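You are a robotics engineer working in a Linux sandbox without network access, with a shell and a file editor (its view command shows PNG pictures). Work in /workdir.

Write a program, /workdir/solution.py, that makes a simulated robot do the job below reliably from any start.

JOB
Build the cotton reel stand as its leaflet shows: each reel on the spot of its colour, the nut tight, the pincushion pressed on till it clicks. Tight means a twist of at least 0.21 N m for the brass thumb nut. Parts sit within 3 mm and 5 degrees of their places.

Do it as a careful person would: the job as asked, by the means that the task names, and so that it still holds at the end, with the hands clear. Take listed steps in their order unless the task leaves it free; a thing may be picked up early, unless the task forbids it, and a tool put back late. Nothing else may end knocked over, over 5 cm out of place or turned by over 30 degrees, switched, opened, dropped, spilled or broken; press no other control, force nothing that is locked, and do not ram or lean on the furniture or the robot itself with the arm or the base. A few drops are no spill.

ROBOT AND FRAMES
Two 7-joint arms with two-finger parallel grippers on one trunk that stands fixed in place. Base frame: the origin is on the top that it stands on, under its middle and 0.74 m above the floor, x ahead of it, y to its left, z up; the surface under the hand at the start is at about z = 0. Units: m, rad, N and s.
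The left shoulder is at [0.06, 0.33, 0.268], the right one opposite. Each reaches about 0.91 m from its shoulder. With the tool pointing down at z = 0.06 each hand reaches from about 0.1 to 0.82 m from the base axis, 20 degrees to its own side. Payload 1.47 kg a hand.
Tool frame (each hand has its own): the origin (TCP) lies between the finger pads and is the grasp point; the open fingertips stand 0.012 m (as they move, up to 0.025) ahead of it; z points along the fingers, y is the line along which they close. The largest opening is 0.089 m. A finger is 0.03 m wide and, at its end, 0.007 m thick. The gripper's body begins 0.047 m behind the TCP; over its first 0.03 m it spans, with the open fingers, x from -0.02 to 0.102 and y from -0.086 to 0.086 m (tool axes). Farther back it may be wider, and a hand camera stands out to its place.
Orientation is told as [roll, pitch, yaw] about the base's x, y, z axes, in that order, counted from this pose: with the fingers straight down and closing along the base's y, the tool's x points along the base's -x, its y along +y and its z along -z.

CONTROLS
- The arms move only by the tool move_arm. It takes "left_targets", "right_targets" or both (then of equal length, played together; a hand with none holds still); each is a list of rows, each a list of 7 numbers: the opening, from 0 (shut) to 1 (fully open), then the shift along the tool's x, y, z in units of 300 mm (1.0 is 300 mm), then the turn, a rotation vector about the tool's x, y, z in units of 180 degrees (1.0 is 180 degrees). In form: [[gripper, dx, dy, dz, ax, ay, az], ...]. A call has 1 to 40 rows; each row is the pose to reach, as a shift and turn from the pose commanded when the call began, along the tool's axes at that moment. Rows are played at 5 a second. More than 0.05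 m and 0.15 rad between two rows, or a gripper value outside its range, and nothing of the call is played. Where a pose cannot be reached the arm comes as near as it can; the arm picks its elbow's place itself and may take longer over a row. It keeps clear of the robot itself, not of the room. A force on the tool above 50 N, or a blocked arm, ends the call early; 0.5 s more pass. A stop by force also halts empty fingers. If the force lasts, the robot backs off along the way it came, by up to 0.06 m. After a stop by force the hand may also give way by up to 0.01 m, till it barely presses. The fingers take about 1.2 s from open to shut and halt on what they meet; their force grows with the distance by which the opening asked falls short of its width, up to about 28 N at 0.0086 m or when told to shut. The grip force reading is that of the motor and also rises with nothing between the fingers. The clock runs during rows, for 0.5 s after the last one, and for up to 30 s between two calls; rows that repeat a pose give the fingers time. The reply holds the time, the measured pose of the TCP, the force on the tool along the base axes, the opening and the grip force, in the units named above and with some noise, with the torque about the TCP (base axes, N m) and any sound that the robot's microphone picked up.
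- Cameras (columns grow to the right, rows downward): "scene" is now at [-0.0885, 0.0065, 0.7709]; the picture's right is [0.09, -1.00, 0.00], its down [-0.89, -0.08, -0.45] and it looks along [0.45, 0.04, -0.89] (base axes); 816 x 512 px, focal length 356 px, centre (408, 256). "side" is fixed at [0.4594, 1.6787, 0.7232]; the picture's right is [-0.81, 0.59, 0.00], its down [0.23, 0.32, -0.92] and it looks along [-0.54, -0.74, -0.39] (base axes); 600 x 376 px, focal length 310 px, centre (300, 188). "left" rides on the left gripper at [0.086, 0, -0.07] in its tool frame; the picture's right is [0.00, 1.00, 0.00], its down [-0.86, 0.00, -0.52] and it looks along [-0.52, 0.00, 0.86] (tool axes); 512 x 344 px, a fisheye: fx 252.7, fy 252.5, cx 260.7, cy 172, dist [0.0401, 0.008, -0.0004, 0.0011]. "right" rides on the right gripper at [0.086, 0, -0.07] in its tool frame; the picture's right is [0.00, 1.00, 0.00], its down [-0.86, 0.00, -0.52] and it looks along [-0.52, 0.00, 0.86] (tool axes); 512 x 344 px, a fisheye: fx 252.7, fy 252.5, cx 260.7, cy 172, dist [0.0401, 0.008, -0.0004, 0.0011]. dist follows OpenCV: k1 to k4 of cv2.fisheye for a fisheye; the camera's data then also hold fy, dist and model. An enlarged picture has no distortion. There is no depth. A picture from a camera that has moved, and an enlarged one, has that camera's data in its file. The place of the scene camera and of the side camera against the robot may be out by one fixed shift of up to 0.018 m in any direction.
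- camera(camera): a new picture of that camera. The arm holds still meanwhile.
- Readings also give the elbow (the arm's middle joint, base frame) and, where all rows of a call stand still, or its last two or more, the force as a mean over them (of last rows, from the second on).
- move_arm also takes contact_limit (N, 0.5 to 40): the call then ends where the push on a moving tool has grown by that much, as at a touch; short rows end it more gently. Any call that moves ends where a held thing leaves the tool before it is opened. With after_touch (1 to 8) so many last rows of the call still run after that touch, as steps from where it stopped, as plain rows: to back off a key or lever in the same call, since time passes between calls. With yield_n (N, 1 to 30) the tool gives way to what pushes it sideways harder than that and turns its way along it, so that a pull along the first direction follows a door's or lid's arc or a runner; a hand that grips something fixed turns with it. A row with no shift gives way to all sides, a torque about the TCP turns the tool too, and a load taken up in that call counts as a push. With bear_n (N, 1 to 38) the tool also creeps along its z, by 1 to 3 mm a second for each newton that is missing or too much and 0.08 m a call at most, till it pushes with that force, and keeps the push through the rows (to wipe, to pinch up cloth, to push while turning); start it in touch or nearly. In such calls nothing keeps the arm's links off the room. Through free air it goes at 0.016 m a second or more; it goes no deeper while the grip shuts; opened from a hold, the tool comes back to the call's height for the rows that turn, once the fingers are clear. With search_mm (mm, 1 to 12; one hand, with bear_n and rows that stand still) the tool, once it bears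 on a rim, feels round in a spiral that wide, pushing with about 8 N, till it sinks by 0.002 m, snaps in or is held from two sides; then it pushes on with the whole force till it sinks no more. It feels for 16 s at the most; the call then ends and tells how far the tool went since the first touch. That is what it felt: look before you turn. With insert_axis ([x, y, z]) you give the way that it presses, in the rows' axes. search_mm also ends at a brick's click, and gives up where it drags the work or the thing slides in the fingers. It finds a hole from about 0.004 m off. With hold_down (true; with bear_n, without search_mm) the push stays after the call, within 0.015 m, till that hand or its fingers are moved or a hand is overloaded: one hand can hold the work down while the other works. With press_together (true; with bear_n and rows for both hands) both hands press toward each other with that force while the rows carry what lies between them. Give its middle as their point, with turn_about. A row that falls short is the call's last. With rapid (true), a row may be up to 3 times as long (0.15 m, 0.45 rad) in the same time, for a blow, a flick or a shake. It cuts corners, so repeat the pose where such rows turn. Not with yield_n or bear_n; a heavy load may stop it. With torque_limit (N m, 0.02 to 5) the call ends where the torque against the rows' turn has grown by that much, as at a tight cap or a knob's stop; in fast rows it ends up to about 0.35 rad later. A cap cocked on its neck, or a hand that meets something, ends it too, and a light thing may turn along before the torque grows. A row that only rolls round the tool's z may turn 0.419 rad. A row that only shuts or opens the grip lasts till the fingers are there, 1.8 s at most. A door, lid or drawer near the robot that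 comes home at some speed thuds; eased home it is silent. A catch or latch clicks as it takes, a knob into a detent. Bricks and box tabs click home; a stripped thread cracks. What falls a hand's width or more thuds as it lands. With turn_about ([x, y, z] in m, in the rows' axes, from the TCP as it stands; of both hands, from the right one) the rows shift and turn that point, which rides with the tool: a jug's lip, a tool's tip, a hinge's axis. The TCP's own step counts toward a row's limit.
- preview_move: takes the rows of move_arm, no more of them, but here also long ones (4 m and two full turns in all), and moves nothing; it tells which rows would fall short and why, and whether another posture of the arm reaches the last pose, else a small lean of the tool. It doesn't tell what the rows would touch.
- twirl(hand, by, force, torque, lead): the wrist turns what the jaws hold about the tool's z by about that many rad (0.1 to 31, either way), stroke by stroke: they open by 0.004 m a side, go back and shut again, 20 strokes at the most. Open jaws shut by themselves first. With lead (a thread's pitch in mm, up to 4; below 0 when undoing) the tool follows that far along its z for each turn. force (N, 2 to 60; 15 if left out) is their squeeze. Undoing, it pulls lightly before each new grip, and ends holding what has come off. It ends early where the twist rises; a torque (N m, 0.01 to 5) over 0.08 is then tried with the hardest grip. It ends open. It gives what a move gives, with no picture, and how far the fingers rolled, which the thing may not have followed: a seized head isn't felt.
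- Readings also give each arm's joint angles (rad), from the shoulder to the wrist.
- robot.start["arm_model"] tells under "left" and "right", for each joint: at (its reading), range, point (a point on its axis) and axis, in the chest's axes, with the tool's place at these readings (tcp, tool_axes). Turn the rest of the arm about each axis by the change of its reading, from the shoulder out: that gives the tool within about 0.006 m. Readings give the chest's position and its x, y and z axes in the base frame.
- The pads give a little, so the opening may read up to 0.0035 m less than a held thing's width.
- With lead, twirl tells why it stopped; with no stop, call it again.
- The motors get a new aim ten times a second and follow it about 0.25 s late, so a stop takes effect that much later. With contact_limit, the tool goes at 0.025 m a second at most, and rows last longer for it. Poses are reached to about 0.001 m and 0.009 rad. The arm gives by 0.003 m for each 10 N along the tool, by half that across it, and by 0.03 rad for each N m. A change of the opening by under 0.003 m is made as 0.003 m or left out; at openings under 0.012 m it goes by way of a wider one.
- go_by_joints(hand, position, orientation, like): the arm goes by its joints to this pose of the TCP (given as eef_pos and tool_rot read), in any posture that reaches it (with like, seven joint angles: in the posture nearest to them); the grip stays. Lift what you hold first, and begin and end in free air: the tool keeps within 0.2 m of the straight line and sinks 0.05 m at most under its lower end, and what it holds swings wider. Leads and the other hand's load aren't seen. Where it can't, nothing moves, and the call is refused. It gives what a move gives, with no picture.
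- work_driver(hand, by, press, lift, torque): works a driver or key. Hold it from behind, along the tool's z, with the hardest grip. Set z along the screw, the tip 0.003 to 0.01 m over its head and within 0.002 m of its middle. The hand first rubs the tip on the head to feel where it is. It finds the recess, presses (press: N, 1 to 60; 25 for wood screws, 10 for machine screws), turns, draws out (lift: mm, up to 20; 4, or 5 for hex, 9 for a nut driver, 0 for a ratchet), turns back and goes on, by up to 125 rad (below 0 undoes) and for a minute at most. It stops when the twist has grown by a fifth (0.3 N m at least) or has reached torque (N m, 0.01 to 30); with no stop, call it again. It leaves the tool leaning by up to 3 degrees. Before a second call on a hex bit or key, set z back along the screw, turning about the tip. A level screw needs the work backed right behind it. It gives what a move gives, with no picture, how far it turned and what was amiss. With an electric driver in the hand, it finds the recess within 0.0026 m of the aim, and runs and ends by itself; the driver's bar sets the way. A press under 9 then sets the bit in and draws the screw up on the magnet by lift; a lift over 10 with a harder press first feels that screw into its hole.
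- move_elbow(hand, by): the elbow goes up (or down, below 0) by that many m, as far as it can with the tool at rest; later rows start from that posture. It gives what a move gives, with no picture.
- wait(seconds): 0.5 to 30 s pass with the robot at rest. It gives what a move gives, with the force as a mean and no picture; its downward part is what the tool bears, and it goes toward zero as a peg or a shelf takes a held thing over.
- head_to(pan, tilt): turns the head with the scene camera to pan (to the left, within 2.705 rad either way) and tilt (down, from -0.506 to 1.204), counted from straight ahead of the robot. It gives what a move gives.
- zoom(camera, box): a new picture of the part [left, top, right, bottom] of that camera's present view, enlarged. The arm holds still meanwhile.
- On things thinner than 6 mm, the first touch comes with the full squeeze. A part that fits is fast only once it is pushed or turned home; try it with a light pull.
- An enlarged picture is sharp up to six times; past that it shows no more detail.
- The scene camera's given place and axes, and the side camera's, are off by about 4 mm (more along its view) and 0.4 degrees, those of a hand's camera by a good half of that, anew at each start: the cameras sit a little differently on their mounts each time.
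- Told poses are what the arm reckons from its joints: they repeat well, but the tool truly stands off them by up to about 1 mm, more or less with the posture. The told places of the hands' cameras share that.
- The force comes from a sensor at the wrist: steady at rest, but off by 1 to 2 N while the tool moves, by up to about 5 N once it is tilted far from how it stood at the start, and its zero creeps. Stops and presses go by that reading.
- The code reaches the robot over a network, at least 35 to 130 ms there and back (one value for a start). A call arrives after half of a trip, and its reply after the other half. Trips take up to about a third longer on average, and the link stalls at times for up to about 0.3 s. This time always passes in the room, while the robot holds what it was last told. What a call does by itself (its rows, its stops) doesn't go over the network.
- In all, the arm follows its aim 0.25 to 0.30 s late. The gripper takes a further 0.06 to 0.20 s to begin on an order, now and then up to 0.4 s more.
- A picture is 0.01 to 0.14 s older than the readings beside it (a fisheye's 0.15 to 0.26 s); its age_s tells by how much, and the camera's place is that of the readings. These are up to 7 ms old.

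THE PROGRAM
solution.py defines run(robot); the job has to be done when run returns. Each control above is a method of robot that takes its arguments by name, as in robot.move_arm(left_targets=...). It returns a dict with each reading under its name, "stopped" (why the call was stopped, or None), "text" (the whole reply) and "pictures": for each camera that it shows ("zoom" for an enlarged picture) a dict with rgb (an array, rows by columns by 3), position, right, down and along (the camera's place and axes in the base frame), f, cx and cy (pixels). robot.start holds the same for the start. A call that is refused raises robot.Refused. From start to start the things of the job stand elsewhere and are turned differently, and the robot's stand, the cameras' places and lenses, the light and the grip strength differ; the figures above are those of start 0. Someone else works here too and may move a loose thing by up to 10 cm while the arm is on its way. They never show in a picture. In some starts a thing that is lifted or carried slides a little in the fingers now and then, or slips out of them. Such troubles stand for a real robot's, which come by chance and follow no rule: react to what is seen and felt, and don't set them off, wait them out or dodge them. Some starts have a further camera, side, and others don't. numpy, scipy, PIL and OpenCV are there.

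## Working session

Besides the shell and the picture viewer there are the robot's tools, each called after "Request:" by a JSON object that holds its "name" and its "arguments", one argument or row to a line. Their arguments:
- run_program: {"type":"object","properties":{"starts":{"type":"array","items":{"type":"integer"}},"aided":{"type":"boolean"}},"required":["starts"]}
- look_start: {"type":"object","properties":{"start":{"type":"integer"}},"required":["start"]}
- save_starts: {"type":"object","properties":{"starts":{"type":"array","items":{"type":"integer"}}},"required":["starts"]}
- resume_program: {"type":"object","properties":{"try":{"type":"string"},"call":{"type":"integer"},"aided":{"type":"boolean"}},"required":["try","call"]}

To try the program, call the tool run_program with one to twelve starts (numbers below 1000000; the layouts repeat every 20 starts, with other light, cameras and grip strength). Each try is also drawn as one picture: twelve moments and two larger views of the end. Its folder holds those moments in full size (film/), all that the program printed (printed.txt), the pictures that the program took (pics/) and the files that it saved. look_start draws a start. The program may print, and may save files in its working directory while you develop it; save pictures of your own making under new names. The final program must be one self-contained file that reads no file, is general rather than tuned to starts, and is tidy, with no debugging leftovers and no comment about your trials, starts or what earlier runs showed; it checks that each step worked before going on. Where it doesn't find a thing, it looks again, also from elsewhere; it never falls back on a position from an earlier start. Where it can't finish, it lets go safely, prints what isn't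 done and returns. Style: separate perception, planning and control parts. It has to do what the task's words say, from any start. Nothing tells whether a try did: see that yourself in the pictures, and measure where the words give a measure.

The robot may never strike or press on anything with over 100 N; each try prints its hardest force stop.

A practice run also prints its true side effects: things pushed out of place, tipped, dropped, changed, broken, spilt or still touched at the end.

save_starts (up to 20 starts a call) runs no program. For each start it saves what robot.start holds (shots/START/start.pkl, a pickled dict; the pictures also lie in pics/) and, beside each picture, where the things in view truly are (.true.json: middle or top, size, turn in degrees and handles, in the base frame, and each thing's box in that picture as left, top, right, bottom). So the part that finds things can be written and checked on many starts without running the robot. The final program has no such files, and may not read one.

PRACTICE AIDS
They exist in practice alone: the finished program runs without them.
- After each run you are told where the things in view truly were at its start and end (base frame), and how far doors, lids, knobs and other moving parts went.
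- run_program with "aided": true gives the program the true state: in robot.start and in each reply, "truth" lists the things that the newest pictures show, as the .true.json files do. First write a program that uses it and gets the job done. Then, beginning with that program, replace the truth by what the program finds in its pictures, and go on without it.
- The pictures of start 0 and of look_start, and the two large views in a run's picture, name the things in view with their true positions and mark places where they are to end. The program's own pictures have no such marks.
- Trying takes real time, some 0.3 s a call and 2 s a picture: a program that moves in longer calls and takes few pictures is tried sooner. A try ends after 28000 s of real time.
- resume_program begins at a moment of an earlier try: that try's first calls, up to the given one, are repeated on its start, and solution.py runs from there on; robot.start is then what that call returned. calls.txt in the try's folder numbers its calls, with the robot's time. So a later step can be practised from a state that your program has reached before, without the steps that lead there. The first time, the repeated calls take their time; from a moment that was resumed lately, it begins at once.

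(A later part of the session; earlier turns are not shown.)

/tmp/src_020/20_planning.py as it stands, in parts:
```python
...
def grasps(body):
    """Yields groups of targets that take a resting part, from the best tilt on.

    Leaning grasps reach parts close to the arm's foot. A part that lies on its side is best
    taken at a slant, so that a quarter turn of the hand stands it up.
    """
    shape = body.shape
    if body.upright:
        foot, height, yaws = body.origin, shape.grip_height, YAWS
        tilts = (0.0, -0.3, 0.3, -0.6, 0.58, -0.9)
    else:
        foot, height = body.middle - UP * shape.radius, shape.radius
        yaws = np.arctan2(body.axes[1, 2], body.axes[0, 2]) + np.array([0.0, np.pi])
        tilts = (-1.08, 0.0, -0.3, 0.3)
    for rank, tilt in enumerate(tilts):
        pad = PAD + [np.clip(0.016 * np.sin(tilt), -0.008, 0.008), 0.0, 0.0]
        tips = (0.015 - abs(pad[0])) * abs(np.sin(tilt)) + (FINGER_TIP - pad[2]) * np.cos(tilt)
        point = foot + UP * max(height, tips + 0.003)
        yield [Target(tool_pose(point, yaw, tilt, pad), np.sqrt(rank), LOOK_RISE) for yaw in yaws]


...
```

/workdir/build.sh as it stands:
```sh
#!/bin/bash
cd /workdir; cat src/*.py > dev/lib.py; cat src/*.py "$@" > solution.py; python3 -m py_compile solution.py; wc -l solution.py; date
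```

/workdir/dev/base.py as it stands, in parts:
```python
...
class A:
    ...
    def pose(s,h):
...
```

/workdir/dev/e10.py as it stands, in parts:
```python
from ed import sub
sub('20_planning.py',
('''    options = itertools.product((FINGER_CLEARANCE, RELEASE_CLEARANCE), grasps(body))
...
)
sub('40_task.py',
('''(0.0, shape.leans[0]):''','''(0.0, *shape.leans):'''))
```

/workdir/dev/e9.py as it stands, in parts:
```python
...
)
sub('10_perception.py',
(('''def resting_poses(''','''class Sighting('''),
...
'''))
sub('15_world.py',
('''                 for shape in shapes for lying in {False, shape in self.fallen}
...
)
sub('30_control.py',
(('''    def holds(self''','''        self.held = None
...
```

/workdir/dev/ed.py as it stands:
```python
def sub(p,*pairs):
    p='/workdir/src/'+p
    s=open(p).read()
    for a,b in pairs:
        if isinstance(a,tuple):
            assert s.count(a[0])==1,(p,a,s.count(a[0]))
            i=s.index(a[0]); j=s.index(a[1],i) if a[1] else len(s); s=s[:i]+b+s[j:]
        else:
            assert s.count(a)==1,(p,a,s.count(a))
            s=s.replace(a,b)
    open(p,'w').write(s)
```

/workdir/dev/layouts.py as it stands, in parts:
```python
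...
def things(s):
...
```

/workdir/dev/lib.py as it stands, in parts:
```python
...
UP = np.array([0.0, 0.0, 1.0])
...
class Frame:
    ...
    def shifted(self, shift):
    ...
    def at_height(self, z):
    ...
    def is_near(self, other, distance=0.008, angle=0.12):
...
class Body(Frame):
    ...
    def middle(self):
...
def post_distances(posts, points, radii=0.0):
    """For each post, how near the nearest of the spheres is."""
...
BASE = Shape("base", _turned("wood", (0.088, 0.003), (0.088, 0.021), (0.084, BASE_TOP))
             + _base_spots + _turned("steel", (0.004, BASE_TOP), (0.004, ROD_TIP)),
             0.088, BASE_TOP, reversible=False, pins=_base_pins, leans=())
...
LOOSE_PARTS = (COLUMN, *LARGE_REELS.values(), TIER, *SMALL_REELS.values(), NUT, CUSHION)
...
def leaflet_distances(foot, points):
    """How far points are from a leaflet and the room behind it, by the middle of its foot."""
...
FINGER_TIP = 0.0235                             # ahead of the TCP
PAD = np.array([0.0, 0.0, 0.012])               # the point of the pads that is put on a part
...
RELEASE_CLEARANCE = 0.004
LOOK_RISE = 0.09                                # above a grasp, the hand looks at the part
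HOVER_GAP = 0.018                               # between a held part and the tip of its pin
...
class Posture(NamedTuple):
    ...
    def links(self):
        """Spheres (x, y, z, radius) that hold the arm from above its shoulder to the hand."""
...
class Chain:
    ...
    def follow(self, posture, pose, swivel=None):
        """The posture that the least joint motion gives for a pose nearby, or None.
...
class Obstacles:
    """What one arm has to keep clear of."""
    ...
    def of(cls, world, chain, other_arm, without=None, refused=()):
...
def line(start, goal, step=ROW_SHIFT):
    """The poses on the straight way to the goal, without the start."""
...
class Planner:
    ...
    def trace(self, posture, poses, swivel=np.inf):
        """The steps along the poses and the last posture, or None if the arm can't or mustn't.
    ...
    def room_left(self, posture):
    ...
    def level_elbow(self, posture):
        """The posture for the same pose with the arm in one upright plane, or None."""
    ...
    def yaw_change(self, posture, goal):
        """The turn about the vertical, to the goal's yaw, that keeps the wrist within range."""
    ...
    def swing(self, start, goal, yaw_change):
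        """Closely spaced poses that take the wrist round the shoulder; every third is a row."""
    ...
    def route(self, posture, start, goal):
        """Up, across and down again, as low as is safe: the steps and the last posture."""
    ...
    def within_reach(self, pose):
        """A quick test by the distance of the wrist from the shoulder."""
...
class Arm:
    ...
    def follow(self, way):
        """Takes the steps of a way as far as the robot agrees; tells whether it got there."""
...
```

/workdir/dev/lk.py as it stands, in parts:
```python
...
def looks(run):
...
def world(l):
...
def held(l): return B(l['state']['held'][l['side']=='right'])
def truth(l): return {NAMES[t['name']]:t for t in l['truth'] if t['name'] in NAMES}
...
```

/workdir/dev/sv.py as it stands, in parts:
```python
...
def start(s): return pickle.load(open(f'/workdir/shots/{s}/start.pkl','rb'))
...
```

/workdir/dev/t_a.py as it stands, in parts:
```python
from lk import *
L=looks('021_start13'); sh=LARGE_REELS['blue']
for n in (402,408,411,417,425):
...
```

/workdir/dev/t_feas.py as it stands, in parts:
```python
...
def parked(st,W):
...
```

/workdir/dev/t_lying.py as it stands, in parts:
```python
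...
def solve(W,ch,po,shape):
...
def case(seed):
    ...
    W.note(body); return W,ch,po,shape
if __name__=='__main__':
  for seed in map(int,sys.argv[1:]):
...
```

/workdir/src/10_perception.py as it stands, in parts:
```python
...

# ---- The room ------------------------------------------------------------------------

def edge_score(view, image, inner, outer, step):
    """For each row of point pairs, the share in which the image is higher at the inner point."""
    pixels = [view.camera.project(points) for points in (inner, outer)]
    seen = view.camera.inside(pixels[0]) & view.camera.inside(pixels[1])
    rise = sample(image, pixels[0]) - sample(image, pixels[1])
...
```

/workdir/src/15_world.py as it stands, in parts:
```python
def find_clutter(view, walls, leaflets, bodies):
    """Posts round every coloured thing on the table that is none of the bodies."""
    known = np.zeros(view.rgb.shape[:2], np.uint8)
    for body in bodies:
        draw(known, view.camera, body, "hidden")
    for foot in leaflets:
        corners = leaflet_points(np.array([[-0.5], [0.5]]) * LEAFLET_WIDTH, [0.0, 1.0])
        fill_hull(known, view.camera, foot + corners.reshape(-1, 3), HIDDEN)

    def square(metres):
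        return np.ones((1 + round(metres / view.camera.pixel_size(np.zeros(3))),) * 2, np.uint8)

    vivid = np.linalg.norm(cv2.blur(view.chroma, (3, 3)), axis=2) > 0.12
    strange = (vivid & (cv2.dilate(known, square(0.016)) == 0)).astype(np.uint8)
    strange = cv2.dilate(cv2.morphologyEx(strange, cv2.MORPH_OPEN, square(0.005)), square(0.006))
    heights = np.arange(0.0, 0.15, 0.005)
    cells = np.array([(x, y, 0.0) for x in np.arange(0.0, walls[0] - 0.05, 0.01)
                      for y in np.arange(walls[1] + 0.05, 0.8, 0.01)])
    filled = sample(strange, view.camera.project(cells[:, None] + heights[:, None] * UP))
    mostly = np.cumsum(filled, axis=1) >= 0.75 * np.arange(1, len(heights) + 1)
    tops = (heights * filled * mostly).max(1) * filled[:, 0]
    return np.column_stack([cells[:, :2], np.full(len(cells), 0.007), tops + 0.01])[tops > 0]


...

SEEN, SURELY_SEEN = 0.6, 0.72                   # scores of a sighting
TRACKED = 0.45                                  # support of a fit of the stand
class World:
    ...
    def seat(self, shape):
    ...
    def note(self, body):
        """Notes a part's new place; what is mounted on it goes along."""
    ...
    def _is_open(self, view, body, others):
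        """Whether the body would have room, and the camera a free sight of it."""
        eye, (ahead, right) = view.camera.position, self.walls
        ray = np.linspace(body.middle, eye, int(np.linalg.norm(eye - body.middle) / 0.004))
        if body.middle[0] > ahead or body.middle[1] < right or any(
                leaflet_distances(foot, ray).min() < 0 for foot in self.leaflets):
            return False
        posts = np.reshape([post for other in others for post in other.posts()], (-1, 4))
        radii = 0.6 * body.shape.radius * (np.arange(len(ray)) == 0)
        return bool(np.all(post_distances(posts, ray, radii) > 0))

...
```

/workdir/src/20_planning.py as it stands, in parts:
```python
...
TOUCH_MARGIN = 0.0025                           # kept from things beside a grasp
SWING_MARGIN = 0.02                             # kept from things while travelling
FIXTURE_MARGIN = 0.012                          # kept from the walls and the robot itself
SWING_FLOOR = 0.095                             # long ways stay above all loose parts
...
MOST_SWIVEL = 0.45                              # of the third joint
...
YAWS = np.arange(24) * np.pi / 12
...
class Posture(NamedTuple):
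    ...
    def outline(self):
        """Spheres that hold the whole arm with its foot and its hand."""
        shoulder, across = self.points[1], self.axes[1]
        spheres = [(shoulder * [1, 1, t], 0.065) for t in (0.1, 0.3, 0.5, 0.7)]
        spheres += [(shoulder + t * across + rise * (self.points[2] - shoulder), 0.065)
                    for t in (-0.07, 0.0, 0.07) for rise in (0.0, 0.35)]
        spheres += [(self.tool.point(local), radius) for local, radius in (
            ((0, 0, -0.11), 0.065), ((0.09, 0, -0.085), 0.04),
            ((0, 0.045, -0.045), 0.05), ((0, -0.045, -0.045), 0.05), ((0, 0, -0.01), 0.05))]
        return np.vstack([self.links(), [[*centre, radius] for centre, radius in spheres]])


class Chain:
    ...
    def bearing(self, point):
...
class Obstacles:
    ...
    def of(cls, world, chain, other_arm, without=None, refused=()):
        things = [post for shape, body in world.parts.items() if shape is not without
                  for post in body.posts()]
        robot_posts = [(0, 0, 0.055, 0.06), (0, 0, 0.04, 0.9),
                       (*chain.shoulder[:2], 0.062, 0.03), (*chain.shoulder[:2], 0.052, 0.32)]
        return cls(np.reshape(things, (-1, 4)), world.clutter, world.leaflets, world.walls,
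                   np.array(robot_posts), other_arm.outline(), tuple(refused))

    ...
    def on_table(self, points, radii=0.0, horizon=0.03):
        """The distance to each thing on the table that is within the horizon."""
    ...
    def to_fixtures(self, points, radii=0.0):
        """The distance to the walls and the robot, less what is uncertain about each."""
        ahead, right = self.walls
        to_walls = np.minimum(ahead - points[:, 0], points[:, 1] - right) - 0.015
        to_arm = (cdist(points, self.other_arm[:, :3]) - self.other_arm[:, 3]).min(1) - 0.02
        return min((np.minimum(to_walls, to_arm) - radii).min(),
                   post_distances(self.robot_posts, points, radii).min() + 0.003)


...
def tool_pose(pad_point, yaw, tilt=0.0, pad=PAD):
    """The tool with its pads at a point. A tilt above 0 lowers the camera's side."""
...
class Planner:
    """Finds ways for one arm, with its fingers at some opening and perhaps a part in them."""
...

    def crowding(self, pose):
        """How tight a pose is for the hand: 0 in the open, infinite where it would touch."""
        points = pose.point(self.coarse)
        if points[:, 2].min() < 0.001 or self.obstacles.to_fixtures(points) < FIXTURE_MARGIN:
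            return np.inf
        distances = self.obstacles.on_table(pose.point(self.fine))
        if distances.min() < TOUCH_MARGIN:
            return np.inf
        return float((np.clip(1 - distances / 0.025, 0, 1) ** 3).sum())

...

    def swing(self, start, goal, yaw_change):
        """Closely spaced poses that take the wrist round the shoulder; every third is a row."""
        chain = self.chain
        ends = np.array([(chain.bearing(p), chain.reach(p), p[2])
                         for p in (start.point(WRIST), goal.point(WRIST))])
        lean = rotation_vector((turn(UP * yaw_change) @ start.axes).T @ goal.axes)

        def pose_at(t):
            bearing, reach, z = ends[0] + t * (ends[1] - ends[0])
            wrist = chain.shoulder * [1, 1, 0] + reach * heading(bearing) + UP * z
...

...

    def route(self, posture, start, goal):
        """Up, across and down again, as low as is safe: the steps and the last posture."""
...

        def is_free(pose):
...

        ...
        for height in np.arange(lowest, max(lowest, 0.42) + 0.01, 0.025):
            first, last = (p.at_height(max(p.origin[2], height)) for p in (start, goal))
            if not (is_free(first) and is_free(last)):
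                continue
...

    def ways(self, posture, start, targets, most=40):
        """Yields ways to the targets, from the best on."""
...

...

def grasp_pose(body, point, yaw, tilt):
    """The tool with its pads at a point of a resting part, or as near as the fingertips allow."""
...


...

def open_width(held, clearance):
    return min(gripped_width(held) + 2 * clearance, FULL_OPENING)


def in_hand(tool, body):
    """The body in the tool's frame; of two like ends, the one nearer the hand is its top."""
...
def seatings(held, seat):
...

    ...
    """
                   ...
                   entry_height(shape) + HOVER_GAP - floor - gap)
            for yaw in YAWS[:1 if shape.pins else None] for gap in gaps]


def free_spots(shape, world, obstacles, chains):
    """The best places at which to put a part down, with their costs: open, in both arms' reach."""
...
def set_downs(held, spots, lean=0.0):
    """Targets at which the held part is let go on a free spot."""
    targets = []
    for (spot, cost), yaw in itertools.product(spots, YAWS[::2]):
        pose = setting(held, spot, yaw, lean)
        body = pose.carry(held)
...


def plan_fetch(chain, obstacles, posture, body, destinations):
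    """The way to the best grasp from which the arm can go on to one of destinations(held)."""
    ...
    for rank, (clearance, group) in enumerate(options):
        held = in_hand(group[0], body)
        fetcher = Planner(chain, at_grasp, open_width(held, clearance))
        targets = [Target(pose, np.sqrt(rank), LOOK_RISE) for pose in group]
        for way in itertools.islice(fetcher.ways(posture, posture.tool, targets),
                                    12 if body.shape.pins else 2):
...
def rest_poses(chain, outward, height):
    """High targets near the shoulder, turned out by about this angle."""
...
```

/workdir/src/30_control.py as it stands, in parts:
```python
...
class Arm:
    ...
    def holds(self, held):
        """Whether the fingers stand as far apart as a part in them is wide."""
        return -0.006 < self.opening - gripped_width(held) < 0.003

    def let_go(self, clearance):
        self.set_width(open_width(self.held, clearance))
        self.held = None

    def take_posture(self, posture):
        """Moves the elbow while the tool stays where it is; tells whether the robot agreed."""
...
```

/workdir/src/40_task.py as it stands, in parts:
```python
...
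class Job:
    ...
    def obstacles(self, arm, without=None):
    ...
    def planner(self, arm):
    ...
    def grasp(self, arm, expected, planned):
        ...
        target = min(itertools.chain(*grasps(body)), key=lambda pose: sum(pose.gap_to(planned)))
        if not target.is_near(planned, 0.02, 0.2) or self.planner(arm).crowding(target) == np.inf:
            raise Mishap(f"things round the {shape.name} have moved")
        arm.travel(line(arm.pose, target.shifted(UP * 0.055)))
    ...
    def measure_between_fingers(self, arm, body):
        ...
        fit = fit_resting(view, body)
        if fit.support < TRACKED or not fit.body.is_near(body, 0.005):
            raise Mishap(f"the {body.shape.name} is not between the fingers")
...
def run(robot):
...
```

```bash
cd /workdir/dev; cat > p1.py <<'E'
from ed import sub
sub('15_world.py',
('SEEN, SURELY_SEEN = 0.6, 0.72 ','SEEN, SURELY_SEEN = 0.6, 0.68 '),
('''        if body.middle[0] > ahead or body.middle[1] < right or any(
                leaflet_distances(foot, ray).min() < 0 for foot in self.leaflets):
''','''        on_table = 0.015 < body.middle[0] < ahead and right < body.middle[1] < FAR_LEFT
        if not on_table or any(leaflet_distances(foot, ray).min() < 0 for foot in self.leaflets):
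'''),
('np.arange(walls[1] + 0.05, 0.8, 0.01)','np.arange(walls[1] + 0.05, FAR_LEFT, 0.01)'))
sub('10_perception.py',
('''# ---- The room ------------------------------------------------------------------------

''','''# ---- The room ------------------------------------------------------------------------

FAR_LEFT = 0.8                                  # the y beyond which the table is of no concern


'''))
sub('20_planning.py',
(('def grasp_pose(','def open_width('),'''def grasp_pose(body, point, yaw, tilt, offset=0.0):
    """The tool with its pads at a point of a resting part, or as near as the fingertips allow.

    The offset moves the part from the middle of the pads towards the camera's side.
    """
    pad = PAD + [np.clip(0.016 * np.sin(tilt) + offset, -0.009, 0.009), 0.0, 0.0]
    tips = 0.015 * abs(np.sin(tilt)) - pad[0] * np.sin(tilt) + (FINGER_TIP - pad[2]) * np.cos(tilt)
    return tool_pose(point + UP * max(body.bottom + tips + 0.003 - point[2], 0.0), yaw, tilt, pad)


def grasps(body):
    """Groups of like tool poses that take a resting part, from the best group on.

    Leaning and offset grasps reach parts close to other things. A part that lies on its side is
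    best taken near one end and at a slant, so that a quarter turn of the hand stands it up. Where
    its sides are hemmed in, it is taken by its ends, or askew.
    """
    shape, axis = body.shape, body.axes[:, 2]
    styles = [(tilt, 0.0) for tilt in (0.0, -0.3, 0.3, -0.6, 0.58, -0.9)]
    styles += [(0.0, 0.009), (0.0, -0.009), (-0.3, 0.014), (0.3, -0.014), (-0.6, 0.018)]
    if abs(axis[2]) > 0.95:
        point = body.point(UP * shape.grip_height)
        return [[grasp_pose(body, point, yaw, *style) for yaw in YAWS] for style in styles]
    yaw, to_end = np.arctan2(axis[1], axis[0]), axis * max(shape.height / 2 - 0.008, 0.0)
    by_sides = [[grasp_pose(body, body.middle - end * np.sign(tilt) * to_end,
                            yaw + np.pi * (end < 0), tilt) for end in (1, -1)]
                for tilt in (0.6, -1.05, 0.35, 0.0, -0.3, -0.6)]
    skews = [(0.5, 1.5), (1 / 6, 5 / 6, 7 / 6, 11 / 6), (1 / 3, 2 / 3, 4 / 3, 5 / 3)]
    return by_sides + [[grasp_pose(body, body.middle, yaw + skew * np.pi, *style) for skew in some]
                       for style in styles for some in skews]


def is_square(held):
    """Whether the fingers are on the round sides of a part that is given in the tool's frame."""
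    return abs(held.axes[1, 2]) < 0.2


def gripped_width(held):
    """How far apart the fingers stand on a part that is given in the tool's frame."""
    shape, skew = held.shape, abs(held.axes[1, 2])
    if is_square(held):
        return shape.grip_width
    return shape.height * skew + shape.grip_width * np.sqrt(max(1 - skew ** 2, 0.0))


'''),
('''    def crowding(self, pose):
''','''    def crowding(self, pose, margin=TOUCH_MARGIN):
'''),
('''        if points[:, 2].min() < 0.001 or self.obstacles.to_fixtures(points) < FIXTURE_MARGIN:
            return np.inf
        distances = self.obstacles.on_table(pose.point(self.fine))
        if distances.min() < TOUCH_MARGIN:
''','''        if points[:, 2].min() < 0.0005 or self.obstacles.to_fixtures(points) < 4 * margin:
            return np.inf
        distances = self.obstacles.on_table(pose.point(self.fine))
        if distances.min() < margin:
'''),
('FIXTURE_MARGIN = 0.012 ','FIXTURE_MARGIN = 4 * TOUCH_MARGIN '),
('''            for yaw in YAWS[:1 if shape.pins else None] for gap in gaps]
''','''            for yaw in YAWS[:1 if shape.pins else None] for gap in gaps if is_square(held)]
'''),
('''    targets = []
    for (spot, cost), yaw in itertools.product(spots, YAWS[::2]):
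''','''    if not (lean or is_square(held)):
        return []
    targets = []
    for (spot, cost), yaw in itertools.product(spots, YAWS[::2]):
'''),
('''        held = in_hand(group[0], body)
        fetcher''','''        held = in_hand(group[0], body)
        if not destinations(held):
            continue
        fetcher'''),
('''        spheres = [(shoulder * [1, 1, t], 0.065) for t in (0.1, 0.3, 0.5, 0.7)]
        spheres += [(shoulder + t''','''        spheres = [(shoulder + t'''),
('''                    for t in (-0.07, 0.0, 0.07) for rise in (0.0, 0.35)]''','''                   for t in (-0.07, 0.0, 0.07) for rise in (0.0, 0.35)]'''),
('"""Spheres that hold the whole arm with its foot and its hand."""','"""Spheres that hold the whole arm with its shoulder and its hand."""'),
('''        robot_posts = [(0, 0, 0.055, 0.06), (0, 0, 0.04, 0.9),
                       (*chain.shoulder[:2], 0.062, 0.03), (*chain.shoulder[:2], 0.052, 0.32)]
''','''        robot_posts = [(0, 0, 0.055, 0.06), (0, 0, 0.04, 0.9)] + [
            (*shoulder[:2], *size) for shoulder in (chain.shoulder, other_arm.points[1])
            for size in ((0.062, 0.03), (0.052, 0.32))]
'''),
('.min() + 0.003)','.min() + 0.001)'),
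('points[:, 1] - right) - 0.015','points[:, 1] - right) - 0.017'),
)
sub('30_control.py',
('''        """Whether the fingers stand as far apart as a part in them is wide."""
        return -0.006 < self.opening - gripped_width(held) < 0.003
''','''        """Whether the fingers stand as far apart as a part in them is wide.

        A part that was taken askew may have turned square.
        """
        shape = held.shape
        least = shape.grip_width if is_square(held) else min(shape.grip_width, shape.height)
        return least - 0.006 < self.opening < gripped_width(held) + 0.003
'''))
sub('40_task.py',
('''        if not target.is_near(planned, 0.02, 0.2) or self.planner(arm).crowding(target) == np.inf:
''','''        planner = Planner(arm.chain, self.obstacles(arm, shape), arm.width)
        if not target.is_near(planned, 0.02, 0.2) or planner.crowding(target, 0.001) == np.inf:
'''),
('not fit.body.is_near(body, 0.005)','not fit.body.is_near(body, 0.007)'))
E
python3 p1.py; cd ..; ./build.sh; cd dev
cat > t_cases.py <<'E'
from t_lying import *
from lk import *
def logged(run,n,name):
    L=looks(run); l=min((l for l in L if l['n']>=n),key=lambda l:l['n']); W=world(l); st=start(int(run.split('start')[1])%20)
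    sh=next(s for s in LOOSE_PARTS if name in s.name)
    T=truth(l); 
    if sh in T and np.linalg.norm(W.parts[sh].middle-T[sh]['centre'])>.01: print('stale',W.parts[sh].middle,T[sh])
    for s in LOOSE_PARTS[:LOOSE_PARTS.index(sh)]:
        if s not in W.mounted: W.note(W.seat(s)); W.mounted.add(s)
    ch,po=parked(st,W); return W,ch,po,sh
if __name__=='__main__':
  for a in sys.argv[1:]:
    t=time.time()
    W,ch,po,sh=logged('021_start'+a.split(':')[0],int(a.split(':')[1]),a.split(':')[2]) if ':' in a else case(int(a))
    m=W.parts[sh].middle; up=W.parts[sh].upright
    print(a,m,up,solve(W,ch,po,sh),round(time.time()-t),flush=True)
E
(timeout 550 python3 t_cases.py 2:290:yellow 2:600:purple 2:870:black 7:590:white 15 22 33 > /tmp/a.txt 2>&1 &); timeout 550 python3 t_cases.py 7:700:pink 7:224:orange 13:700:pink 13:212:orange 41 66 70 73; sleep 20; cat /tmp/a.txt
```

```text
2237 solution.py
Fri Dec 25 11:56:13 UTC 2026
7:700:pink [ 0.1485 -0.3268  0.013 ] False ([], False) 8
7:224:orange [0.4382 0.1536 0.016 ] False (['lay:l-0.0E>-0.0', 'seat:r0.3>-1.2'], True) 3
13:700:pink [0.4923 0.041  0.016 ] True (['seat:l-0.0>-0.0'], True) 3
13:212:orange [0.3469 0.1558 0.016 ] False (['lay:l-0.0E>-0.0', 'seat:r0.6>-1.0'], True) 4
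41 [ 0.2353 -0.197   0.012 ] False (['NB-up:r-0.6>-0.6'], False) 48
66 [ 0.185  -0.1159  0.0182] False (['lay:l-0.0>-1.3', 'seat:r0.6>-1.3'], True) 47
70 [ 0.1754 -0.3662  0.012 ] False ([], False) 3
73 [0.4174 0.0684 0.012 ] False (['lay:l-0.0E>-0.0', 'seat:r0.6>-1.0'], True) 3
2:290:yellow [0.0841 0.2466 0.0225] True ([], False) 3
2:600:purple [0.3416 0.3812 0.016 ] False (['seat:l0.6>-1.0'], True) 7
2:870:black [ 0.284  -0.0475  0.013 ] False (['lay:l-0.0E>-0.0', 'seat:l0.6>-1.0'], True) 8
7:590:white [ 0.0311 -0.0864  0.013 ] False ([], False) 4
15 [ 0.6248 -0.229   0.0235] False (['lay:r-0.0E>-0.0', 'seat:l-0.0>-1.3'], True) 9
22 [ 0.0895 -0.1679  0.012 ] False (['lay:r0.6E>-0.0', 'seat:l0.6>-1.0'], True) 49
33 [ 0.4707 -0.1342  0.0235] False (['lay:r-0.0E>0.0', 'seat:l-0.0>-1.3'], True) 9
```

```bash
cd /workdir/dev; cat > t_why2.py <<'E'
from t_cases import *
from collections import Counter
a=sys.argv[1]
W,ch,po,sh=logged('021_start'+a.split(':')[0],int(a.split(':')[1]),a.split(':')[2]) if ':' in a else case(int(a))
body=W.parts[sh]; O={'left':'right','right':'left'}
print(body.middle,body.axes[:,2],W.parts[BASE].origin)
for k in ch:
    ob=Obstacles.of(W,ch[k],po[O[k]],sh); C=Counter()
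    for g in grasps(body):
        held=in_hand(g[0],body); P=Planner(ch[k],ob,open_width(held,.004))
        for p in g:
            tilt=round(-np.arcsin(p.axes[2,0]),1)
            if not P.within_reach(p): C['reach']+=1; continue
            pts=p.point(P.coarse)
            if pts[:,2].min()<.0005: C['floor']+=1; continue
            if ob.to_fixtures(pts)<.01: C['fix']+=1; continue
            if P.crowding(p)==np.inf: C['things']+=1; continue
            ab=p.shifted(UP*.09); r=P.route(po[k],po[k].tool,ab)
            if not r:
                # why
                yc,_=P.yaw_change(po[k],ab); last=ab.at_height(.2); poses=P.swing(po[k].tool,last.at_height(po[k].tool.origin[2]),yc)[3::3]+line(last.at_height(po[k].tool.origin[2]),p); q=po[k]; why='free?'
                for x in poses:
                    q2=ch[k].follow(q,x)
                    if q2 is None: why=f'ik z{x.origin[2]:.1f} '+str([j for j in range(7) if min(q.joints[j]-ch[k].low[j],ch[k].high[j]-q.joints[j])<.2]); break
                    if P.room_left(q2)<.01: why=f'room z{x.origin[2]:.1f}'; break
                    q=q2
                    if abs(q.joints[2])>.45: q=P.level_elbow(q) or q
                C[f'route {why} t{tilt}']+=1; continue
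            C[f'ok t{tilt}' if P.trace(r[1],line(ab,p)) else f'descent t{tilt}']+=1
    print(k,dict(C))
E
for c in 7:700:pink 70 2:290:yellow 7:590:white 41; do python3 t_why2.py $c; done
```

```text
[ 0.1485 -0.3268  0.013 ] [0.9852 0.1712 0.    ] [0.3554 0.0563 0.    ]
left {'fix': 84, 'route ik z0.5 [3] t-1.0': 1, 'reach': 35, 'route ik z0.5 [3] t0.3': 2}
right {'reach': 106, 'fix': 15, 'route ik z0.5 [6] t-1.0': 1}
[ 0.1754 -0.3662  0.012 ] [0.4777 0.8785 0.    ] [ 0.288 -0.318  0.   ]
left {'reach': 51, 'things': 20, 'fix': 50, 'route ik z0.5 [3] t-0.0': 1}
right {'reach': 102, 'things': 19, 'fix': 1}
[0.0841 0.2466 0.0225] [0. 0. 1.] [ 0.3538  0.0374 -0.    ]
left {'reach': 229, 'fix': 35}
right {'fix': 244, 'reach': 20}
[ 0.0311 -0.0864  0.013 ] [ 0.9996 -0.0297  0.    ] [0.3554 0.0563 0.    ]
left {'fix': 114, 'route room z0.5 t0.3': 4, 'route ik z0.5 [3] t0.6': 1, 'route ik z0.5 [3] t-0.9': 1, 'route room z0.5 t-0.6': 1, 'route ik z0.5 [3] t-0.6': 1}
right {'fix': 90, 'reach': 32}
[ 0.2353 -0.197   0.012 ] [ 0.9058 -0.4238  0.    ] [ 0.357 -0.184  0.   ]
left {'things': 106, 'reach': 6, 'route ik z0.5 [3] t-0.0': 4, 'route ik z0.5 [3] t0.3': 2, 'route room z0.5 t-0.6': 1, 'route room z0.5 t0.6': 1, 'route ik z0.5 [3] t-0.3': 1, 'route ik z0.5 [3] t-0.6': 1}
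right {'reach': 60, 'things': 62}
```

```bash
cd /workdir/dev; cat > p1.py <<'E'
from ed import sub
sub('20_planning.py',
('''    styles += [(0.0, 0.009), (0.0, -0.009), (-0.3, 0.014), (0.3, -0.014), (-0.6, 0.018)]
''','''    styles += [(0.0, 0.009), (0.0, -0.009), (-0.3, 0.014), (0.3, -0.014), (-0.6, 0.018),
               (0.58, -0.018)]
'''))
E
python3 p1.py; cd ..; ./build.sh; cd dev; cat > t_park.py <<'E'
from t_cases import *
for a in sys.argv[1:]:
  W,ch,po0,sh=logged('021_start'+a.split(':')[0],int(a.split(':')[1]),a.split(':')[2]) if ':' in a else case(int(a))
  body=W.parts[sh]; near='left' if body.middle[1]>0 else 'right'; far={'left':'right','right':'left'}[near]
  for place in ((.7,.48),(1.6,.48),(1.2,.55),(0.0,.55),(2.2,.48)):
    po=dict(po0); t=time.time()
    P=Planner(ch[near],Obstacles.of(W,ch[near],po[far]),.08)
    w=next(P.ways(po[near],po[near].tool,rest_poses(ch[near],*place)),None)
    if not w: print(a,place,'no rest'); continue
    po[near]=P.level_elbow(w.posture) or w.posture
    spots=free_spots(sh,W,Obstacles.of(W,ch[far],po[near]),ch.values())
    r=plan_fetch(ch[far],Obstacles.of(W,ch[far],po[near],sh),po[far],body,lambda h:set_downs(h,spots,0 if body.upright else sh.leans[0]))
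    print(a,place,round(ch[near].bearing(po[near].tool.origin),2),r and round(-np.arcsin(r.target.axes[2,0]),2),round(time.time()-t),flush=True)
E
(python3 t_park.py 7:700:pink 70 41 > /tmp/a.txt 2>&1 &) ; python3 t_park.py 2:290:yellow 7:590:white; sleep 15; cat /tmp/a.txt
```

```text
2238 solution.py
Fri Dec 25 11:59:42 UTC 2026
2:290:yellow (0.7, 0.48) 0.7 None 1
2:290:yellow (1.6, 0.48) 1.6 None 2
2:290:yellow (1.2, 0.55) 1.2 None 1
2:290:yellow (0.0, 0.55) 0.0 None 1
2:290:yellow (2.2, 0.48) 2.2 None 1
7:590:white (0.7, 0.48) -0.7 None 3
7:590:white (1.6, 0.48) no rest
7:590:white (1.2, 0.55) -0.8 None 4
7:590:white (0.0, 0.55) -0.0 None 4
7:590:white (2.2, 0.48) no rest
7:700:pink (0.7, 0.48) -0.7 None 2
7:700:pink (1.6, 0.48) no rest
7:700:pink (1.2, 0.55) -0.8 None 1
7:700:pink (0.0, 0.55) -0.0 -1.05 0
7:700:pink (2.2, 0.48) no rest
70 (0.7, 0.48) -0.7 None 1
70 (1.6, 0.48) -1.6 None 1
70 (1.2, 0.55) -1.2 None 1
70 (0.0, 0.55) -0.0 None 1
70 (2.2, 0.48) -2.2 None 1
41 (0.7, 0.48) -0.7 None 4
41 (1.6, 0.48) -1.6 None 4
41 (1.2, 0.55) -1.2 None 4
41 (0.0, 0.55) -0.0 None 4
41 (2.2, 0.48) -2.2 None 4
```

```bash
cd /workdir/dev; cat > p1.py <<'E'
from ed import sub
sub('20_planning.py',
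('''    styles = [(tilt, 0.0) for tilt in (0.0, -0.3, 0.3, -0.6, 0.58, -0.9)]
    styles += [(0.0, 0.009), (0.0, -0.009), (-0.3, 0.014), (0.3, -0.014), (-0.6, 0.018),
               (0.58, -0.018)]
''','''    tilts = (0.0, -0.3, 0.3, -0.6, 0.58, -0.9)
    styles = [(tilt, None) for tilt in tilts] + [(0.0, -PAD_REACH)]
    styles += [(tilt, PAD_REACH if tilt <= 0 else -PAD_REACH) for tilt in tilts]
'''),
(('def grasp_pose(','    tips = '),'''def grasp_pose(body, point, yaw, tilt, offset=None):
    """The tool with its pads at a point of a resting part, or as near as the fingertips allow.

    The offset is the part's x between the pads; without one, it is near their lower edge.
    """
    pad = PAD + [offset or np.clip(0.016 * np.sin(tilt), -0.008, 0.008), 0.0, 0.0]
'''),
('LOOK_RISE = 0.09 ','PAD_REACH = 0.009                               # how far off their middle the pads may grip\nLOOK_RISE = 0.09 '))
E
python3 p1.py; cd ..; ./build.sh; cd dev; cat > t_why2.py <<'E'
from t_cases import *
from collections import Counter
import lib
def why_trace(P,q,poses,swivel):
    least=min(.01,P.room_left(q)-.002)
    for i,x in enumerate(poses):
        q2=P.chain.follow(q,x); c=P.chain
        if q2 is None: return f'ik {i/len(poses):.1f} '+str([j for j in range(7) if min(q.joints[j]-c.low[j],c.high[j]-q.joints[j])<.15])
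        if P.room_left(q2)<least:
            sp=q2.links(); ce,ra=sp[:,:3],sp[:,3]; ob=P.obstacles
            vals=dict(post=post_distances(ob.robot_posts,ce,ra).min(),arm=ob.to_fixtures(ce,ra),hand=ob.to_fixtures(q2.tool.point(P.coarse)),table=ob.on_table(ce,ra).min(),floor=(ce[:,2]-ra).min())
            return f'room {i/len(poses):.1f} '+min(vals,key=vals.get)
        q=q2
        if abs(q.joints[2])>swivel: q=P.level_elbow(q) or q
last=['free']
tr=Planner.trace
def trace(P,q,poses,swivel=np.inf):
    r=tr(P,q,poses,swivel)
    if not r: last[0]=why_trace(P,q,poses,swivel)
    return r
Planner.trace=trace
for a in sys.argv[1:]:
  W,ch,po,sh=logged('021_start'+a.split(':')[0],int(a.split(':')[1]),a.split(':')[2]) if ':' in a else case(int(a))
  body=W.parts[sh]; O={'left':'right','right':'left'}
  print(a,body.middle,body.axes[:,2],W.parts[BASE].origin)
  for k in ch:
    ob=Obstacles.of(W,ch[k],po[O[k]],sh); C=Counter()
    for g in grasps(body):
        held=in_hand(g[0],body); P=Planner(ch[k],ob,open_width(held,.004))
        for p in g:
            tilt=round(-np.arcsin(p.axes[2,0]),1)
            if not P.within_reach(p): C['reach']+=1; continue
            pts=p.point(P.coarse)
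            if pts[:,2].min()<.0005: C['floor']+=1; continue
            if ob.to_fixtures(pts)<.01: C['post' if post_distances(ob.robot_posts,pts).min()<.009 else 'arm']+=1; continue
            if P.crowding(p)==np.inf: C['things']+=1; continue
            last[0]='free'; ab=p.shifted(UP*.09); r=P.route(po[k],po[k].tool,ab)
            C[f'route {last[0]} t{tilt}' if not r else f'ok t{tilt}' if P.trace(r[1],line(ab,p)) else f'descent {last[0]} t{tilt}']+=1
    print('  ',k,dict(C))
E
python3 t_why2.py 7:700:pink 70 2:290:yellow 7:590:white 41
```

```text
2239 solution.py
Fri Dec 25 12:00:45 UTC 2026
7:700:pink [ 0.1485 -0.3268  0.013 ] [0.9852 0.1712 0.    ] [0.3554 0.0563 0.    ]
   left {'post': 94, 'route room 0.9 hand t-1.0': 1, 'reach': 45, 'route room 0.8 hand t0.3': 1, 'route room 0.9 hand t0.3': 1}
   right {'reach': 117, 'post': 24, 'route ik 0.9 [6] t-1.0': 1}
70 [ 0.1754 -0.3662  0.012 ] [0.4777 0.8785 0.    ] [ 0.288 -0.318  0.   ]
   left {'reach': 63, 'things': 22, 'post': 56, 'route ik 0.8 [3] t-0.0': 1}
   right {'reach': 110, 'things': 30, 'post': 2}
2:290:yellow [0.0841 0.2466 0.0225] [0. 0. 1.] [ 0.3538  0.0374 -0.    ]
   left {'reach': 255, 'post': 52, 'things': 2, 'descent ik 0.7 [3] t0.6': 1, 'route ik 0.9 [6] t-0.9': 1, 'route ik 0.5 [6] t-0.9': 1}
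   right {'post': 270, 'reach': 34, 'arm': 3, 'things': 2, 'route room 0.8 hand t0.6': 1, 'route room 0.8 hand t-0.9': 2}
7:590:white [ 0.0311 -0.0864  0.013 ] [ 0.9996 -0.0297  0.    ] [0.3554 0.0563 0.    ]
   left {'post': 128, 'route room 0.8 hand t0.3': 3, 'route room 0.8 arm t0.6': 2, 'route room 0.8 hand t-0.9': 2, 'route room 0.9 post t0.3': 1, 'route room 0.8 arm t-0.6': 2, 'route room 0.8 hand t0.6': 1, 'route room 0.9 arm t0.6': 1, 'route room 0.7 hand t-0.9': 1, 'route room 0.8 arm t-0.9': 1}
   right {'post': 102, 'reach': 40}
41 [ 0.2353 -0.197   0.012 ] [ 0.9058 -0.4238  0.    ] [ 0.357 -0.184  0.   ]
   left {'things': 119, 'reach': 11, 'route room 0.8 hand t-0.0': 4, 'route room 0.8 hand t0.3': 2, 'route room 0.8 arm t-0.6': 1, 'route room 0.8 hand t0.6': 1, 'route room 0.8 hand t-0.3': 1, 'route room 0.8 post t-0.6': 1, 'post': 1, 'route room 0.8 post t-0.9': 1}
   right {'reach': 67, 'things': 75}
```

```bash
cd /workdir/dev; cat > p1.py <<'E'
from ed import sub
sub('20_planning.py',
(('    def route(self','    def ways('),'''    def crossings(self, start, goal, yaw_change, level):
        """Yields ways up, across and down again that clear the table's things, the lowest first.

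        A level one does not climb or sink while it goes across.
        """
        travel = np.linalg.norm((goal.origin - start.origin)[:2]) + 0.1 * abs(yaw_change)
        margin = min(SWING_MARGIN, TOUCH_MARGIN + 0.3 * travel)
        floor = SWING_FLOOR if travel > 0.05 else 0.0
        cloud = np.vstack([self.coarse, self.load])

        def is_free(pose):
            points = pose.point(cloud)
            return points[:, 2].min() > floor and self.obstacles.on_table(points).min() > margin

        lowest = min(start.origin[2], goal.origin[2])
        for height in np.arange(lowest, max(lowest, 0.42) + 0.01, 0.025):
            first, last = (p.at_height(height if level else max(p.origin[2], height))
                           for p in (start, goal))
            if not (is_free(first) and is_free(last)):
                continue
            across = self.swing(first, last, yaw_change)
            if all(map(is_free, across)):
                before = [] if start.is_near(first, 1e-6) else line(start, first) + [first]
                after = [] if goal.is_near(last, 1e-6) else [last] + line(last, goal)
                yield before + across[3::3] + after

    def route(self, posture, start, goal):
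        """The steps and the last posture of a way to the goal that the arm can take, or None."""
        yaw_change, _ = self.yaw_change(posture, goal)
        for level, tries in ((False, 2), (True, int(abs(goal.origin - start.origin)[2] > 0.1))):
            for poses in itertools.islice(self.crossings(start, goal, yaw_change, level), tries):
                traced = self.trace(posture, poses, MOST_SWIVEL)
                if traced:
                    return traced
        return None

'''))
E
python3 p1.py; cd ..; ./build.sh; cd dev; python3 t_why2.py 7:700:pink 70 2:290:yellow 41;  python3 t_cases.py 7:700:pink 2:290:yellow 41
```

```text
2244 solution.py
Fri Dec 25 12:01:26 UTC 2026
7:700:pink [ 0.1485 -0.3268  0.013 ] [0.9852 0.1712 0.    ] [0.3554 0.0563 0.    ]
   left {'post': 94, 'route room 0.9 hand t-1.0': 1, 'reach': 45, 'route room 0.9 hand t0.3': 1, 'route ik 0.9 [3] t0.3': 1}
   right {'reach': 117, 'post': 24, 'route ik 0.9 [6] t-1.0': 1}
70 [ 0.1754 -0.3662  0.012 ] [0.4777 0.8785 0.    ] [ 0.288 -0.318  0.   ]
   left {'reach': 63, 'things': 22, 'post': 56, 'route ik 0.9 [3] t-0.0': 1}
   right {'reach': 110, 'things': 30, 'post': 2}
2:290:yellow [0.0841 0.2466 0.0225] [0. 0. 1.] [ 0.3538  0.0374 -0.    ]
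   left {'reach': 255, 'post': 52, 'things': 2, 'descent ik 0.7 [3] t0.6': 1, 'route ik 0.9 [6] t-0.9': 1, 'route ik 0.7 [6] t-0.9': 1}
   right {'post': 270, 'reach': 34, 'arm': 3, 'things': 2, 'route room 0.9 hand t0.6': 1, 'route room 0.8 hand t-0.9': 2}
41 [ 0.2353 -0.197   0.012 ] [ 0.9058 -0.4238  0.    ] [ 0.357 -0.184  0.   ]
   left {'things': 119, 'reach': 11, 'route room 0.8 hand t-0.0': 4, 'route room 0.8 hand t0.3': 2, 'route room 0.8 arm t-0.6': 1, 'route room 0.8 hand t0.6': 1, 'route room 0.9 hand t-0.3': 1, 'route room 0.8 post t-0.6': 1, 'post': 1, 'route room 0.8 arm t-0.9': 1}
   right {'reach': 67, 'things': 75}
7:700:pink [ 0.1485 -0.3268  0.013 ] False ([], False) 6
2:290:yellow [0.0841 0.2466 0.0225] True ([], False) 5
41 [ 0.2353 -0.197   0.012 ] False (['NB-up:r-0.6>-0.6'], False) 44
```

```bash
cd /workdir/dev; cat > p1.py <<'E'
from ed import sub
sub('20_planning.py',
('''goal, yaw_change, level):
        """Yields ways up, across and down again that clear the table's things, the lowest first.

        A level one does not climb or sink while it goes across.
        """
''','''goal, yaw_change):
        """Yields ways up, across and down again that clear the table's things, the lowest first."""
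'''),
('''            first, last = (p.at_height(height if level else max(p.origin[2], height))
                           for p in (start, goal))
''','''            first, last = (p.at_height(max(p.origin[2], height)) for p in (start, goal))
'''),
('[] if start.is_near(first, 1e-6) else line(start, first) + [first]','line(start, first) + [first] if height > start.origin[2] else []'),
('[] if goal.is_near(last, 1e-6) else [last] + line(last, goal)','[last] + line(last, goal) if height > goal.origin[2] else []'),
(('        for level, tries in','        return None\n\n    def ways'),'''        for poses in itertools.islice(self.crossings(start, goal, yaw_change), 2):
            traced = self.trace(posture, poses, MOST_SWIVEL)
            if traced:
                return traced
'''))
E
python3 p1.py; cd ..; ./build.sh; cd dev; python3 t_feas.py 0 3 5 14 19 2>&1 | tail; sed -n '/^\[7[5-9][0-9]\|^\[8[0-9][0-9]/p' ../runs/021_start7/trace.txt | cut -c1-150 | head -20; cat ../runs/021_start7/printed.txt | tail -5
```

```text
2239 solution.py
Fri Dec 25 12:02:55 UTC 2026
  File "/workdir/dev/t_feas.py", line 35, in <module>
    rel=[k[0] for k,o in (('left','right'),('right','left')) for ob in [Obstacles.of(W,ch[k],po[o],shape)] if plan_fetch(ch[k],ob,po[k],W.parts[shape],lambda h:set_downs(h,W,ob,ch.values()))]
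                                                                                                              ~~~~~~~~~~^^^^^^^^^^^^^^^^^^^^^^^^^^^^^^^^^^^^^^^^^^^^^^^^^^^^^^^^^^^^^^^^^^^^^^
  File "/workdir/dev/lib.py", line 1451, in plan_fetch
    if not destinations(held):
           ~~~~~~~~~~~~^^^^^^
  File "/workdir/dev/t_feas.py", line 35, in <lambda>
    rel=[k[0] for k,o in (('left','right'),('right','left')) for ob in [Obstacles.of(W,ch[k],po[o],shape)] if plan_fetch(ch[k],ob,po[k],W.parts[shape],lambda h:set_downs(h,W,ob,ch.values()))]
                                                                                                                                                                ~~~~~~~~~^^^^^^^^^^^^^^^^^^^^
TypeError: set_downs() takes from 2 to 3 positional arguments but 4 were given
[753 1216.4]     measure thumb nu sup 0.91 n 100 d [-0.1, -0.5, -0.0] rot [0.0, 0.0, 0.0]
[755 1217.9]     measure thumb nu sup 0.94 n 87 d [-0.0, -0.4, -0.0] rot [0.0, 0.0, 0.0]
[758 1223.4]   * move_arm {} [0.3817, -0.02, 0.2411] F [0.1, 0.0, -0.6] open 0.0373 right joints allow a turn about the tool's z of: [3.665, -2.967] |
[758 1223.4] == DROP thumb nut at [ 0.3825 -0.0187  0.2155] dbase 0.0803
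[759 1224.8] !! MISHAP dropped on purpose
[763 1231.7] == mount thumb nut
[763 1231.7] == search ['thumb nut']
[775 1240.5] == sweep thumb nut
[814 1297.9] end cpu 308
Trying again: the small pink reel can't be moved.
Trying again: the small pink reel can't be moved.
Trying again: the small pink reel can't be moved.
Trying again: dropped on purpose.
Stopped because the thumb nut can't be found. Not done: the thumb nut is not in its place; the pincushion is not in its place; the nut is not tight; the pincushion is not pressed on.
```

```bash
cd /workdir/dev; sed -i 's/set_downs(h,W,ob,ch.values())/set_downs(h,free_spots(shape,W,ob,ch.values()))/' t_feas.py; (python3 t_feas.py $(seq 0 2 19) > /tmp/a.txt 2>&1 &); python3 t_feas.py $(seq 1 2 19); sleep 20; cat /tmp/a.txt
```

```text
1 col:R3.6 red:R1.6 ora:R1.9 yel:R1.7 gre:R1.8 blu:L1.8 pur:L1.9 tie:R3.0/t0.3 swh:r4.4/t0.6 sbl:R3.1/t0.3 spi:R4.0/t0.6 nut:R1.3 pin:r1.2 109
3 col:l3.9/t0.6 red:L1.7 ora:R1.7 yel:L2.8/t0.3 gre:L1.4 blu:L1.5 pur:L3.0/t0.3 tie:R2.3 swh:R3.1/t0.3 sbl:RELAY[] spi:L1.8 nut:R2.5/t0.3 pin:R1.3 57
5 col:L4.2/t0.3 red:l3.4/t0.6 ora:L1.7 yel:L1.4 gre:L1.6 blu:L1.5 pur:L1.7 tie:R2.3 swh:R1.8 sbl:L1.6 spi:R3.3/t0.3 nut:R1.6 pin:R1.3 55
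7 col:L3.4 red:L1.5 ora:L1.6 yel:L1.5 gre:L1.5 blu:L1.3 pur:L1.9 tie:R2.4 swh:r4.0/t0.6 sbl:R2.0 spi:R3.2/t0.3 nut:R1.6 pin:R1.4 105
9 col:L3.4 red:R1.5 ora:L1.6 yel:L2.6/t0.3 gre:L1.4 blu:R1.7 pur:L1.7 tie:R2.5 swh:R1.9 sbl:L1.8 spi:L2.3 nut:L1.5 pin:R1.4 43
11 col:L3.6 red:L1.6 ora:R1.6 yel:R1.5 gre:L1.8 blu:L1.6 pur:L1.7 tie:R2.3 swh:L2.0 sbl:L2.1 spi:r4.0/t0.6 nut:r3.2/t0.6 pin:R2.2/t0.3 67
13 col:R4.2/t0.6 red:L1.7 ora:L1.9 yel:L1.7 gre:L1.5 blu:L1.5 pur:R1.6 tie:R2.3 swh:R1.9 sbl:R1.9 spi:L1.9 nut:R1.5 pin:R1.8 22
15 col:l3.5 red:L1.7 ora:L1.6 yel:L1.6 gre:L1.6 blu:l3.7/t0.6 pur:L2.0 tie:R3.5/t0.3 swh:L2.3 sbl:l4.1/t0.6 spi:R1.9 nut:R1.6 pin:R1.6 108
Still running in the background as job /tmp/bash_jobs.1000/7f22cde3f970 (pid 21970).
```

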